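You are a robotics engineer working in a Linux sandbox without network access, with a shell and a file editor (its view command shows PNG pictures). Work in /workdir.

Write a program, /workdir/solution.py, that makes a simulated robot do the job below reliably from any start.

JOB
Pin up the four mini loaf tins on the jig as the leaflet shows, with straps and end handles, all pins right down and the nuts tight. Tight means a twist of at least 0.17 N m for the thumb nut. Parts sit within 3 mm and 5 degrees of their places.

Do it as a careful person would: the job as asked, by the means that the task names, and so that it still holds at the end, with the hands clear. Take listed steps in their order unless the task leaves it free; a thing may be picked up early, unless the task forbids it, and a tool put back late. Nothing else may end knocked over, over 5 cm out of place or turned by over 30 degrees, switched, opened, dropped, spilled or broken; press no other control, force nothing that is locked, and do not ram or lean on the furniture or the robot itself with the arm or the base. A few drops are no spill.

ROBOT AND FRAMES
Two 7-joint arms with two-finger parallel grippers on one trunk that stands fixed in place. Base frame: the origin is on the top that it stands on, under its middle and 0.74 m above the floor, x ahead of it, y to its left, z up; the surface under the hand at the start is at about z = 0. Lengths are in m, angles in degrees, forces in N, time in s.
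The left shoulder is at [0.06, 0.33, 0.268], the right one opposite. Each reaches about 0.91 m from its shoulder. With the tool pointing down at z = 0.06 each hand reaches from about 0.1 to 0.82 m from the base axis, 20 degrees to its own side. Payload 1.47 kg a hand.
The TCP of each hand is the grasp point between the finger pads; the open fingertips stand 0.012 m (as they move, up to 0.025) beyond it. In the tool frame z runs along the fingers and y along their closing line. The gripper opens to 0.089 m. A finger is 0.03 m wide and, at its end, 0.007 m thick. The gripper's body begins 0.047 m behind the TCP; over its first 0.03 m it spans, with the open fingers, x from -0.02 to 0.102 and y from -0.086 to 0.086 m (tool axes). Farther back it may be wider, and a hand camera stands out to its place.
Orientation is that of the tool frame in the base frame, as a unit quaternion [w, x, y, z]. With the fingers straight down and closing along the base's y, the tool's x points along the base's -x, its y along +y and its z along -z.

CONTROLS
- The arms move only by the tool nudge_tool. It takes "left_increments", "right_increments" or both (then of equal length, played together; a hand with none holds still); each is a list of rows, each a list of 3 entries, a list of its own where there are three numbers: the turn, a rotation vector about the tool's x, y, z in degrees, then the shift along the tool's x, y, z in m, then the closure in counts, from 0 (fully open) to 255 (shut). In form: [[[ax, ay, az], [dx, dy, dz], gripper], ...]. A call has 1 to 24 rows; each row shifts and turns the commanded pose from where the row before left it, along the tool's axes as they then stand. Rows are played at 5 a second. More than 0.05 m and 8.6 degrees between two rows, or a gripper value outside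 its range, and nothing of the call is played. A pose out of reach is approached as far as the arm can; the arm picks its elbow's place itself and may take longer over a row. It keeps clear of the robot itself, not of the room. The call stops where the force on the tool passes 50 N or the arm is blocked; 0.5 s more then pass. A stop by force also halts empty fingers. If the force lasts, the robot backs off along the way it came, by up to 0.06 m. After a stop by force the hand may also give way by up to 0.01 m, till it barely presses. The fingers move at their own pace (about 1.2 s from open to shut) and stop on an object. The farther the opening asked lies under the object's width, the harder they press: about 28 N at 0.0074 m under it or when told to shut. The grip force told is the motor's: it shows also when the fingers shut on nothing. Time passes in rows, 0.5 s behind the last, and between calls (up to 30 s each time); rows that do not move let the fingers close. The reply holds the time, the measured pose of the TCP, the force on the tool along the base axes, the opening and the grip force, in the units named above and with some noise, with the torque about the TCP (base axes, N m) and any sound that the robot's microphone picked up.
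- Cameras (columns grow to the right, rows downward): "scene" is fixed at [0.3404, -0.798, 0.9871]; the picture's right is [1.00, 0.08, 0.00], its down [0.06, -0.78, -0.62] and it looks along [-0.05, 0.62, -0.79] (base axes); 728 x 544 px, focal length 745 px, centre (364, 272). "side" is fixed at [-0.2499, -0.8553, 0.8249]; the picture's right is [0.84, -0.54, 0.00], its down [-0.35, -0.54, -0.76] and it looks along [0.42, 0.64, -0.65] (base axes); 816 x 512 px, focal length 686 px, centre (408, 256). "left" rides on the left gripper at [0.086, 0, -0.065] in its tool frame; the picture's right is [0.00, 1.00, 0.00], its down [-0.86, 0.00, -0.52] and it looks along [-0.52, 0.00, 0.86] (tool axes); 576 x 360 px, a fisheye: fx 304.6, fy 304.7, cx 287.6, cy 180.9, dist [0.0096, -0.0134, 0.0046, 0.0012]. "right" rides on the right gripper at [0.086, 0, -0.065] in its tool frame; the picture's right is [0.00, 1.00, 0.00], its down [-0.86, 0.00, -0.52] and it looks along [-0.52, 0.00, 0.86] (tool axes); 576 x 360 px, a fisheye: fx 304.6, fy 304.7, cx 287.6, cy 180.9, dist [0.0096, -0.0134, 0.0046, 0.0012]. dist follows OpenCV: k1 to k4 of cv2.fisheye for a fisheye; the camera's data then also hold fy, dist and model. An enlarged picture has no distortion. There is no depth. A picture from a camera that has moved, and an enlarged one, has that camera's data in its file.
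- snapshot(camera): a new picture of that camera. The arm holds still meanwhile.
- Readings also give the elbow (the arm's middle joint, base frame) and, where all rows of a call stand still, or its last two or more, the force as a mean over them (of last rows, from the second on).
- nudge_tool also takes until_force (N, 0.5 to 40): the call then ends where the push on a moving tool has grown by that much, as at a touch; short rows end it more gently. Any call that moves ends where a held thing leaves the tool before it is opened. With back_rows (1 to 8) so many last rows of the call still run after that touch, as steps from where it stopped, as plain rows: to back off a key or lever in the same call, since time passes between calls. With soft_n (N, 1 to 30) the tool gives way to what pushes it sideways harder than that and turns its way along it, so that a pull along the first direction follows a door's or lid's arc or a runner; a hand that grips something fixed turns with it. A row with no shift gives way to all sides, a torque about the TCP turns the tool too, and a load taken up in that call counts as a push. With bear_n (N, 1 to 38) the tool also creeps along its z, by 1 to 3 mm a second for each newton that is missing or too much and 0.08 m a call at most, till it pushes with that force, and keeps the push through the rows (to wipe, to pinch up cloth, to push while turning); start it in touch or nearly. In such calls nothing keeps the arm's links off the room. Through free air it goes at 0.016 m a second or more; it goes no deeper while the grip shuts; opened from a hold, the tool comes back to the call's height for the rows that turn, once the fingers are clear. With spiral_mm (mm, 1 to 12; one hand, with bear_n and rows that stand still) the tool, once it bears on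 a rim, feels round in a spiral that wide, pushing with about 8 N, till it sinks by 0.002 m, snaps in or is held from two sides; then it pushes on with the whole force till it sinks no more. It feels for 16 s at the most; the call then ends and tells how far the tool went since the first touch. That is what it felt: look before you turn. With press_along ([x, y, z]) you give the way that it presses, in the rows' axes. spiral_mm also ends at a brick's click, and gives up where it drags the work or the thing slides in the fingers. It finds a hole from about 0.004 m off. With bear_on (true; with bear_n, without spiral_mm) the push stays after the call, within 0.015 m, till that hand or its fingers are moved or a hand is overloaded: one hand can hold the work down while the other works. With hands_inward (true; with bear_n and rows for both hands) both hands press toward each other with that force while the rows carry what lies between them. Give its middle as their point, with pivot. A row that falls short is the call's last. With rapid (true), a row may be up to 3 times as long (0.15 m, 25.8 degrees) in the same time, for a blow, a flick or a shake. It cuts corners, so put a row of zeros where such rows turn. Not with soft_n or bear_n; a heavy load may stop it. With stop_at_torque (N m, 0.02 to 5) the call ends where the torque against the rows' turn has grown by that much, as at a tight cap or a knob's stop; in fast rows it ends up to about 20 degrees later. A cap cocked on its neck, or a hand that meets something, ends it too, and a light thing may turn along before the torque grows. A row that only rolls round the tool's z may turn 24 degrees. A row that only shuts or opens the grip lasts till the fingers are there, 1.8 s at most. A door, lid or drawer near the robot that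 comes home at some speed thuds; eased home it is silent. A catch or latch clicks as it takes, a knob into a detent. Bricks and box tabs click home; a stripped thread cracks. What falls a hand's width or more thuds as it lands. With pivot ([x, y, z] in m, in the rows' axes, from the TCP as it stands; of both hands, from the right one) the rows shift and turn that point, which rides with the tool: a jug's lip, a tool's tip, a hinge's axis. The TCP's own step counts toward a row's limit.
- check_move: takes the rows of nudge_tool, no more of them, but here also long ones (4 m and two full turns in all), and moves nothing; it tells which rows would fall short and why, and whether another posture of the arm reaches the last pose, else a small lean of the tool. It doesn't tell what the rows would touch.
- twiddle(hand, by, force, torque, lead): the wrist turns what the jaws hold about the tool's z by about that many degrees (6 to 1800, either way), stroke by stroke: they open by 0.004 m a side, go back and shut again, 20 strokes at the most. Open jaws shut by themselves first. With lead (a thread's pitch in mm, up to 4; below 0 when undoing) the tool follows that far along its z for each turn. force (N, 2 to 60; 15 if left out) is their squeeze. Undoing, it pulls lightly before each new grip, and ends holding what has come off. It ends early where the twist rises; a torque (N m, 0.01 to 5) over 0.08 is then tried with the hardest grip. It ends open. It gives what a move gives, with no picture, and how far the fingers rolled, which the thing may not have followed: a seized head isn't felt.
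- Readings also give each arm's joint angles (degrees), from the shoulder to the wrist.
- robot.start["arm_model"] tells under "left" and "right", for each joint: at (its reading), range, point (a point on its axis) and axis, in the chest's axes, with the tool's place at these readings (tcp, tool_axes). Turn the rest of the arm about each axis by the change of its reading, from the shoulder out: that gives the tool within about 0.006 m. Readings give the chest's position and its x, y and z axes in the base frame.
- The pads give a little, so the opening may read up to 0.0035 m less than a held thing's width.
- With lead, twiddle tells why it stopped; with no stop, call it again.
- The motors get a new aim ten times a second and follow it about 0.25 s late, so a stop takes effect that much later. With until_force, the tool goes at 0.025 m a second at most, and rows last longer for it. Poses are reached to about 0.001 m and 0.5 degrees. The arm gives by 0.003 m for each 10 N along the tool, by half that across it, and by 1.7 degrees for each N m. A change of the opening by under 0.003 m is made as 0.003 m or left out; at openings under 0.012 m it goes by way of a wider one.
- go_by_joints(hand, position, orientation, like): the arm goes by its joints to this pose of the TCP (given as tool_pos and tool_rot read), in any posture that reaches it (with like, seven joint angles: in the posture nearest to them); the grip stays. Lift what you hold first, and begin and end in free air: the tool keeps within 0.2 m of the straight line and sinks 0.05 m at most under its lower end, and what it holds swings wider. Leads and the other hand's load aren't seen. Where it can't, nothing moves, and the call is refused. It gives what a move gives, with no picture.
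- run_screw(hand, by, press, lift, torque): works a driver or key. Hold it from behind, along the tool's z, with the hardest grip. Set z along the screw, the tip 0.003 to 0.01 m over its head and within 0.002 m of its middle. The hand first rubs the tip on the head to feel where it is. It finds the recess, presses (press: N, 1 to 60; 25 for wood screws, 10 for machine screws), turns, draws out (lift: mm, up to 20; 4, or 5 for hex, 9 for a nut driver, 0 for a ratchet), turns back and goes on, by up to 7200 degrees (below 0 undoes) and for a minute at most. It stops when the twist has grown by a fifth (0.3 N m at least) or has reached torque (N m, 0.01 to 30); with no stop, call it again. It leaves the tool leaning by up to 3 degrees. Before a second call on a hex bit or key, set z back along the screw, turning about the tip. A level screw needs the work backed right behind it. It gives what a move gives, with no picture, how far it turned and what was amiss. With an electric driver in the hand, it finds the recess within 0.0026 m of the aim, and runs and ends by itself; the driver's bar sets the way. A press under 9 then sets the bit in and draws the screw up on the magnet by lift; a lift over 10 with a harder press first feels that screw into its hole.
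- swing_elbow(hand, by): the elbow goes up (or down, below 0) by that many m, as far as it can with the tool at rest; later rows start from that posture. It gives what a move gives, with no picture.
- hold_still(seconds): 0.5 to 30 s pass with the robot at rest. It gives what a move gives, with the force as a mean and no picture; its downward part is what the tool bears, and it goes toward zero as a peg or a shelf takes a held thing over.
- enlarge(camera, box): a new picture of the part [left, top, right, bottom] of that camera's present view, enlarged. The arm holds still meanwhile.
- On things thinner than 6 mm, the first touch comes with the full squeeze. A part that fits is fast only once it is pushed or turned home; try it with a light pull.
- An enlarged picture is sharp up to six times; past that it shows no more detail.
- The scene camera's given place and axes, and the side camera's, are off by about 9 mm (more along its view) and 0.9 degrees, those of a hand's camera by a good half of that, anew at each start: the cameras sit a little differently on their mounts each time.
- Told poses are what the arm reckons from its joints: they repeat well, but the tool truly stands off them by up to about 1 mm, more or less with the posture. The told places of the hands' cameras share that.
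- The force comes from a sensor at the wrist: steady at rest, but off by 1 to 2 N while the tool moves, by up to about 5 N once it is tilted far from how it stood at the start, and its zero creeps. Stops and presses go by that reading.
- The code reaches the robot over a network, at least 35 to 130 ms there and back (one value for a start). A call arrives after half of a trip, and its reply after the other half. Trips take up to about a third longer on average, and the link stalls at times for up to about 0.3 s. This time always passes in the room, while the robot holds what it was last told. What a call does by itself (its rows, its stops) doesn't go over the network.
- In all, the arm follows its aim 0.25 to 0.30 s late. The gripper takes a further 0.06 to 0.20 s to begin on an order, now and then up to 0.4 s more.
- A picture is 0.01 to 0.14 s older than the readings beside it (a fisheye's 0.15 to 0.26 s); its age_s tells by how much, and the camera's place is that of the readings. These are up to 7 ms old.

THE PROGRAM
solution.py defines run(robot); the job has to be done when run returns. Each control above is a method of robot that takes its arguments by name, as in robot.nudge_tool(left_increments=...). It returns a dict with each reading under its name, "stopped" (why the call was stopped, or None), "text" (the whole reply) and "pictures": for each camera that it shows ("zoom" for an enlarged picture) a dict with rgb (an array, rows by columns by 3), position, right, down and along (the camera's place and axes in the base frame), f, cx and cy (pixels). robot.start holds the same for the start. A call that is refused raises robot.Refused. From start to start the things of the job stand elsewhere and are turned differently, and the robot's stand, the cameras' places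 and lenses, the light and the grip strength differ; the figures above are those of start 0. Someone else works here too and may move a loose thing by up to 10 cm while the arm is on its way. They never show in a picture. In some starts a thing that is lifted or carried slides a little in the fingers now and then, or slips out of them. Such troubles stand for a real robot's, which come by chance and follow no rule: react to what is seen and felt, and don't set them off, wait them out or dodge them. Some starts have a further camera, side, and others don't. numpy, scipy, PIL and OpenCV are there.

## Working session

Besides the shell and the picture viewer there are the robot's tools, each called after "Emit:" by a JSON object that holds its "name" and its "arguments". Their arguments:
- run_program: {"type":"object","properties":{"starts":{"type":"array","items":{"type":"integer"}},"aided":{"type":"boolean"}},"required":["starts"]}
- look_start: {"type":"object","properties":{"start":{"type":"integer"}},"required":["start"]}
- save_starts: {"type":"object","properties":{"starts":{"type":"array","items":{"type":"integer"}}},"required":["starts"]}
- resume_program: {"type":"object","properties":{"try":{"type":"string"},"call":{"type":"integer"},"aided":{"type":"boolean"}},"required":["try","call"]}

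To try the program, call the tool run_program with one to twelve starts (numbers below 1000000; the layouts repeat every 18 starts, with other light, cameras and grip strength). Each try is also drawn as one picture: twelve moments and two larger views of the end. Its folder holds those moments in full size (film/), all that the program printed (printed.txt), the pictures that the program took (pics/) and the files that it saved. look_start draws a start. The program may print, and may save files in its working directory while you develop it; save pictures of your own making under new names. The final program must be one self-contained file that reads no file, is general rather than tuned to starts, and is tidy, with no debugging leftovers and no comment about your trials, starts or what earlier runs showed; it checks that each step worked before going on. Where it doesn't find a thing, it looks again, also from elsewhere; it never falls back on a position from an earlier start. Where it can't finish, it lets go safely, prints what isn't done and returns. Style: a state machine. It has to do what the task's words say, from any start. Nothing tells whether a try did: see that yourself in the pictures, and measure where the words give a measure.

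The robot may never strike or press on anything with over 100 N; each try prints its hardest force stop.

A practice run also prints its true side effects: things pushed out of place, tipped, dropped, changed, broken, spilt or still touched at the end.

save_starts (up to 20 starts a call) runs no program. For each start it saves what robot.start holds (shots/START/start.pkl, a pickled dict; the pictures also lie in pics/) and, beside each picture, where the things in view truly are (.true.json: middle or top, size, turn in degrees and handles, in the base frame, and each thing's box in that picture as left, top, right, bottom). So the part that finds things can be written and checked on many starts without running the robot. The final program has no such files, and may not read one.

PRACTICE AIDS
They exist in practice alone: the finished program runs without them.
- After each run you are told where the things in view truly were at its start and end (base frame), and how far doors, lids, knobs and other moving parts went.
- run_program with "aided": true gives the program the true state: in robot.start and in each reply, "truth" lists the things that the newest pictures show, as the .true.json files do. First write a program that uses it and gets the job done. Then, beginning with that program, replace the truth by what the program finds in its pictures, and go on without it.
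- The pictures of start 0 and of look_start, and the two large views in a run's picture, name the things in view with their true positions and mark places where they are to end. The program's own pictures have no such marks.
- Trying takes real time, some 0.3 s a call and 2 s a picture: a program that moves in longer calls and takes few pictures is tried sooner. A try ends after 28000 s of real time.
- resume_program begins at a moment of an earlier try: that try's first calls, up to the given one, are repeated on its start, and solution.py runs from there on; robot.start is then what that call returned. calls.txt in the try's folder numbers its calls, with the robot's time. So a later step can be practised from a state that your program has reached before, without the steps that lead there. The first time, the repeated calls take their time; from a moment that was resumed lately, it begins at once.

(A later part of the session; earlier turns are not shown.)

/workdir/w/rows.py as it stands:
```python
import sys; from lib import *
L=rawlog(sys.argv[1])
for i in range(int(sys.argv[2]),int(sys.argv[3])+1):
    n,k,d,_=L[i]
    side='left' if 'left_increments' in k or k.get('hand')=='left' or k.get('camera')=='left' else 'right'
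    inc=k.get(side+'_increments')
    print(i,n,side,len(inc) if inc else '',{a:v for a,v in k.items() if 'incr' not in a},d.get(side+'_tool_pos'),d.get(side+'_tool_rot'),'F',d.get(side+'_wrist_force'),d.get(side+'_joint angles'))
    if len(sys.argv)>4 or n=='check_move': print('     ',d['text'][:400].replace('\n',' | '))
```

```bash
cd /workdir/w; python3 rows.py 034_start252 346 349 v | cut -c1-420; python3 rows.py 034_start252 374 377 v | cut -c1-420;  python3 rows.py 034_start252 424 427 v | cut -c1-420; python3 rows.py 034_start252 505 508 v | cut -c1-420; cat q31.py
```

```text
346 nudge_tool left 2 {} [0.3809, -0.043, 0.047] [-0.297, -0.47, 0.813, -0.171] F [0.6, 0.4, -0.2] [49.6, 23.8, -14.5, 124.1, 66.0, 51.5, -135.5]
      t: 526.4 | left_tool_pos: [0.3809, -0.043, 0.047] | left_tool_rot: [-0.297, -0.47, 0.813, -0.171] | left_wrist_force: [0.6, 0.4, -0.2] | left_moment: [-0.08, 0.07, -0.03] | left_width: 0.0048 | left_grip_force: 0.1 | left_joint angles: [49.6, 23.8, -14.5, 124.1, 66.0, 51.5, -135.5] | left_elbow: [0.177, 0.2129, 0.5158] | right_tool_pos: [0.3094, -0.5705, 0.4192] | right_tool_rot: [0.001, 0.924, -0.383, 0.001] |
347 nudge_tool left 11 {'until_force': 3} [0.3819, -0.0424, 0.0402] [-0.297, -0.47, 0.813, -0.172] F [1.3, 0.5, -0.2] [49.2, 24.9, -14.2, 123.8, 66.7, 51.2, -136.4]
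      t: 528.2 | left_tool_pos: [0.3819, -0.0424, 0.0402] | left_tool_rot: [-0.297, -0.47, 0.813, -0.172] | left_wrist_force: [1.3, 0.5, -0.2] | left_moment: [-0.07, 0.03, -0.02] | left_width: 0.0048 | left_grip_force: 0.1 | left_joint angles: [49.2, 24.9, -14.2, 123.8, 66.7, 51.2, -136.4] | left_elbow: [0.1802, 0.2102, 0.5122] | right_tool_pos: [0.3094, -0.5705, 0.4192] | right_tool_rot: [0.001, 0.924, -0.383, 0.001
348 nudge_tool left 20 {'bear_n': 5, 'press_along': [-0.6409049974483909, -0.0009282194108390857, 0.7676196471263637]} [0.4243, -0.1159, 0.0285] [-0.294, -0.469, 0.815, -0.171] F [-0.4, 3.4, 4.5] [49.2, 36.9, -11.3, 106.2, 65.3, 52.0, -128.8]
      t: 532.9 | left_tool_pos: [0.4243, -0.1159, 0.0285] | left_tool_rot: [-0.294, -0.469, 0.815, -0.171] | left_wrist_force: [-0.4, 3.4, 4.5] | left_moment: [-0.03, 0.07, -0.01] | left_width: 0.0052 | left_grip_force: 0.3 | left_joint angles: [49.2, 36.9, -11.3, 106.2, 65.3, 52.0, -128.8] | left_elbow: [0.2098, 0.1731, 0.4719] | right_tool_pos: [0.3094, -0.5705, 0.4193] | right_tool_rot: [0.001, 0.924, -0.383, 0.00
349 nudge_tool left 3 {} [0.4237, -0.1162, 0.0558] [-0.294, -0.47, 0.815, -0.172] F [0.3, 0.5, -0.3] [49.5, 33.3, -11.8, 107.1, 63.0, 53.1, -126.0]
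      t: 534.1 | left_tool_pos: [0.4237, -0.1162, 0.0558] | left_tool_rot: [-0.294, -0.47, 0.815, -0.172] | left_wrist_force: [0.3, 0.5, -0.3] | left_moment: [-0.09, 0.04, -0.02] | left_width: 0.0048 | left_grip_force: 0.0 | left_joint angles: [49.5, 33.3, -11.8, 107.1, 63.0, 53.1, -126.0] | left_elbow: [0.201, 0.1818, 0.485] | right_tool_pos: [0.3094, -0.5705, 0.4192] | right_tool_rot: [0.001, 0.924, -0.383, 0.001] 
374 nudge_tool left 2 {} [0.389, -0.0742, 0.042] [0.0, 1.0, 0.0, 0.001] F [0.0, 0.0, -0.1] [52.0, 25.3, -1.2, 116.6, 0.6, 38.0, 50.4]
      t: 562.9 | left_tool_pos: [0.389, -0.0742, 0.042] | left_tool_rot: [0.0, 1.0, 0.0, 0.001] | left_wrist_force: [0.0, 0.0, -0.1] | left_moment: [-0.02, 0.0, -0.01] | left_width: 0.0048 | left_grip_force: 0.1 | left_joint angles: [52.0, 25.3, -1.2, 116.6, 0.6, 38.0, 50.4] | left_elbow: [0.1669, 0.195, 0.5101] | right_tool_pos: [0.3094, -0.5705, 0.4192] | right_tool_rot: [0.001, 0.924, -0.383, 0.001] | right_wrist_
375 nudge_tool left 11 {'until_force': 3} [0.3893, -0.0746, 0.0274] [0.0, 1.0, 0.0, 0.001] F [0.2, -0.1, 0.2] [51.9, 27.2, -1.1, 116.6, 0.6, 36.1, 50.4]
      t: 565.6 | left_tool_pos: [0.3893, -0.0746, 0.0274] | left_tool_rot: [0.0, 1.0, 0.0, 0.001] | left_wrist_force: [0.2, -0.1, 0.2] | left_moment: [0.01, 0.02, 0.0] | left_width: 0.0043 | left_grip_force: 0.2 | left_joint angles: [51.9, 27.2, -1.1, 116.6, 0.6, 36.1, 50.4] | left_elbow: [0.1719, 0.1881, 0.5052] | right_tool_pos: [0.3094, -0.5705, 0.4192] | right_tool_rot: [0.001, 0.924, -0.383, 0.001] | right_wrist
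376 nudge_tool left 10 {'bear_n': 5, 'press_along': [-0.000272727178437375, 1.7531471045031294e-08, 0.9999999628099422]} [0.4155, -0.0899, 0.0271] [0.0, 1.0, -0.001, -0.002] F [-2.5, 0.9, 5.0] [50.6, 31.5, -0.9, 109.2, 1.1, 39.4, 48.9]
      t: 568.5 | left_tool_pos: [0.4155, -0.0899, 0.0271] | left_tool_rot: [0.0, 1.0, -0.001, -0.002] | left_wrist_force: [-2.5, 0.9, 5.0] | left_moment: [-0.02, 0.14, -0.02] | left_width: 0.0024 | left_grip_force: 0.4 | left_joint angles: [50.6, 31.5, -0.9, 109.2, 1.1, 39.4, 48.9] | left_elbow: [0.186, 0.1778, 0.49] | right_tool_pos: [0.3094, -0.5705, 0.4193] | right_tool_rot: [0.001, 0.924, -0.383, 0.001] | right_w
377 nudge_tool left 3 {} [0.4155, -0.0896, 0.0551] [0.0, 1.0, -0.001, 0.0] F [0.2, 0.0, -0.1] [50.6, 28.2, -1.0, 109.1, 0.8, 42.6, 49.1]
      t: 569.7 | left_tool_pos: [0.4155, -0.0896, 0.0551] | left_tool_rot: [0.0, 1.0, -0.001, 0.0] | left_wrist_force: [0.2, 0.0, -0.1] | left_moment: [-0.02, 0.03, -0.02] | left_width: 0.0048 | left_grip_force: 0.1 | left_joint angles: [50.6, 28.2, -1.0, 109.1, 0.8, 42.6, 49.1] | left_elbow: [0.1782, 0.1881, 0.501] | right_tool_pos: [0.3094, -0.5705, 0.4192] | right_tool_rot: [0.001, 0.924, -0.383, 0.001] | right_wr
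424 nudge_tool left 2 {} [0.3857, -0.0789, 0.0465] [-0.149, -0.493, 0.853, -0.088] F [0.4, 0.3, 0.2] [37.9, 23.8, 8.9, 120.9, 29.3, 33.3, -98.4]
      t: 625.6 | left_tool_pos: [0.3857, -0.0789, 0.0465] | left_tool_rot: [-0.149, -0.493, 0.853, -0.088] | left_wrist_force: [0.4, 0.3, 0.2] | left_moment: [-0.05, 0.04, -0.02] | left_width: 0.0041 | left_grip_force: 0.0 | left_joint angles: [37.9, 23.8, 8.9, 120.9, 29.3, 33.3, -98.4] | left_elbow: [0.1859, 0.222, 0.5148] | right_tool_pos: [0.3094, -0.5705, 0.4192] | right_tool_rot: [0.001, 0.924, -0.383, 0.001] | 
425 nudge_tool left 11 {'until_force': 3} [0.3871, -0.0782, 0.0345] [-0.149, -0.493, 0.852, -0.088] F [0.7, 0.0, 0.3] [37.5, 25.5, 9.3, 120.8, 29.8, 31.7, -99.3]
      t: 628.0 | left_tool_pos: [0.3871, -0.0782, 0.0345] | left_tool_rot: [-0.149, -0.493, 0.852, -0.088] | left_wrist_force: [0.7, 0.0, 0.3] | left_moment: [-0.06, 0.02, 0.0] | left_width: 0.0041 | left_grip_force: 0.1 | left_joint angles: [37.5, 25.5, 9.3, 120.8, 29.8, 31.7, -99.3] | left_elbow: [0.192, 0.218, 0.51] | right_tool_pos: [0.3094, -0.5705, 0.4192] | right_tool_rot: [0.001, 0.924, -0.383, 0.001] | right
426 nudge_tool left 10 {'bear_n': 5, 'press_along': [-0.34187672307460215, 0.00036499206709084765, 0.9397447382138208]} [0.4127, -0.0936, 0.0284] [-0.149, -0.493, 0.852, -0.087] F [0.5, 0.1, -0.1] [37.4, 30.3, 8.5, 113.9, 27.6, 33.9, -98.1]
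      t: 630.6 | left_tool_pos: [0.4127, -0.0936, 0.0284] | left_tool_rot: [-0.149, -0.493, 0.852, -0.087] | left_wrist_force: [0.5, 0.1, -0.1] | left_moment: [-0.04, 0.05, -0.02] | left_width: 0.0041 | left_grip_force: 0.1 | left_joint angles: [37.4, 30.3, 8.5, 113.9, 27.6, 33.9, -98.1] | left_elbow: [0.208, 0.207, 0.4951] | right_tool_pos: [0.3094, -0.5705, 0.4192] | right_tool_rot: [0.001, 0.924, -0.383, 0.001] | 
427 nudge_tool left 3 {} [0.4121, -0.0932, 0.0597] [-0.149, -0.494, 0.852, -0.089] F [0.3, 0.2, 0.1] [37.4, 26.4, 8.2, 114.2, 26.4, 37.2, -96.1]
      t: 631.9 | left_tool_pos: [0.4121, -0.0932, 0.0597] | left_tool_rot: [-0.149, -0.494, 0.852, -0.089] | left_wrist_force: [0.3, 0.2, 0.1] | left_moment: [-0.05, 0.04, -0.02] | left_width: 0.0041 | left_grip_force: 0.1 | left_joint angles: [37.4, 26.4, 8.2, 114.2, 26.4, 37.2, -96.1] | left_elbow: [0.1961, 0.2171, 0.5068] | right_tool_pos: [0.3094, -0.5705, 0.4192] | right_tool_rot: [0.001, 0.924, -0.383, 0.001] |
505 nudge_tool left 2 {} [0.3924, -0.2112, 0.0423] [-0.001, 1.0, 0.0, 0.002] F [0.0, 0.1, 0.3] [61.0, 44.4, -3.3, 84.0, 2.7, 51.7, 56.9]
      t: 733.7 | left_tool_pos: [0.3924, -0.2112, 0.0423] | left_tool_rot: [-0.001, 1.0, 0.0, 0.002] | left_wrist_force: [0.0, 0.1, 0.3] | left_moment: [-0.03, -0.01, 0.0] | left_width: 0.0041 | left_grip_force: 0.0 | left_joint angles: [61.0, 44.4, -3.3, 84.0, 2.7, 51.7, 56.9] | left_elbow: [0.18, 0.119, 0.441] | right_tool_pos: [0.3094, -0.5705, 0.4192] | right_tool_rot: [0.001, 0.924, -0.383, 0.001] | right_wrist_
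506 nudge_tool left 11 {'until_force': 3} [0.3926, -0.2115, 0.0272] [-0.001, 1.0, 0.0, 0.002] F [0.1, 0.5, 0.9] [60.9, 45.9, -3.2, 84.0, 2.8, 50.1, 56.9]
      t: 736.4 | left_tool_pos: [0.3926, -0.2115, 0.0272] | left_tool_rot: [-0.001, 1.0, 0.0, 0.002] | left_wrist_force: [0.1, 0.5, 0.9] | left_moment: [-0.03, 0.01, -0.01] | left_width: 0.0041 | left_grip_force: 0.0 | left_joint angles: [60.9, 45.9, -3.2, 84.0, 2.8, 50.1, 56.9] | left_elbow: [0.183, 0.116, 0.434] | right_tool_pos: [0.3094, -0.5705, 0.4192] | right_tool_rot: [0.001, 0.924, -0.383, 0.001] | right_wris
507 nudge_tool left 15 {'bear_n': 5, 'press_along': [-0.00014545497668614813, 7.27258025932846e-05, 0.9999999867769035]} [0.4202, -0.2592, 0.027] [-0.001, 1.0, -0.001, 0.001] F [-0.6, 0.3, 3.2] [60.2, 59.0, -2.8, 60.3, 2.7, 60.8, 57.3]
      t: 740.1 | left_tool_pos: [0.4202, -0.2592, 0.027] | left_tool_rot: [-0.001, 1.0, -0.001, 0.001] | left_wrist_force: [-0.6, 0.3, 3.2] | left_moment: [-0.01, 0.1, -0.02] | left_width: 0.0024 | left_grip_force: 0.0 | left_joint angles: [60.2, 59.0, -2.8, 60.3, 2.7, 60.8, 57.3] | left_elbow: [0.201, 0.09, 0.3742] | right_tool_pos: [0.3094, -0.5705, 0.4193] | right_tool_rot: [0.001, 0.924, -0.383, 0.001] | right_wr
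508 nudge_tool left 3 {} [0.42, -0.2587, 0.0553] [-0.001, 1.0, 0.0, 0.002] F [0.2, 0.1, 0.0] [60.2, 56.4, -2.9, 60.3, 2.5, 63.4, 57.5]
      t: 741.4 | left_tool_pos: [0.42, -0.2587, 0.0553] | left_tool_rot: [-0.001, 1.0, 0.0, 0.002] | left_wrist_force: [0.2, 0.1, 0.0] | left_moment: [-0.04, 0.02, -0.02] | left_width: 0.0041 | left_grip_force: 0.1 | left_joint angles: [60.2, 56.4, -2.9, 60.3, 2.5, 63.4, 57.5] | left_elbow: [0.1979, 0.0938, 0.386] | right_tool_pos: [0.3094, -0.5705, 0.4192] | right_tool_rot: [0.001, 0.924, -0.383, 0.001] | right_wris
from q22 import *
r='033_start218'; V=run_views(r); L=V.log; cal=pickle.load(open('/workdir/runs/%s/cal.pkl'%r,'rb'))
view,jig=V[429][:2]; b=Bench(); b.jig=jig; b.filled=STEPS[:13]
b.note(HANDLE,spot(view,HANDLE,b)); b.note(PIN,spot(view,PIN,b,replay_closer(V,429))); print([desc(b,PIN,p) for p in b.loose[PIN]])
hands=[mkhand(L,s,L[428][2]) for s in('left','right')]
for h in hands: h.jig=cal[h.side][1]; h.reaches=lambda s:True
P=Planner(b,hands,PIN,STEPS[13][1])
print(len(P.to_seat()),len(P.to_lay_by()))
for e in best_of(P.drags())[:5]: print(e.hand.side,round(e.cost,2),(e.goals[0]-e.part)[:3,3],yaw_of(e.pick),lean_of(e.pick))
```

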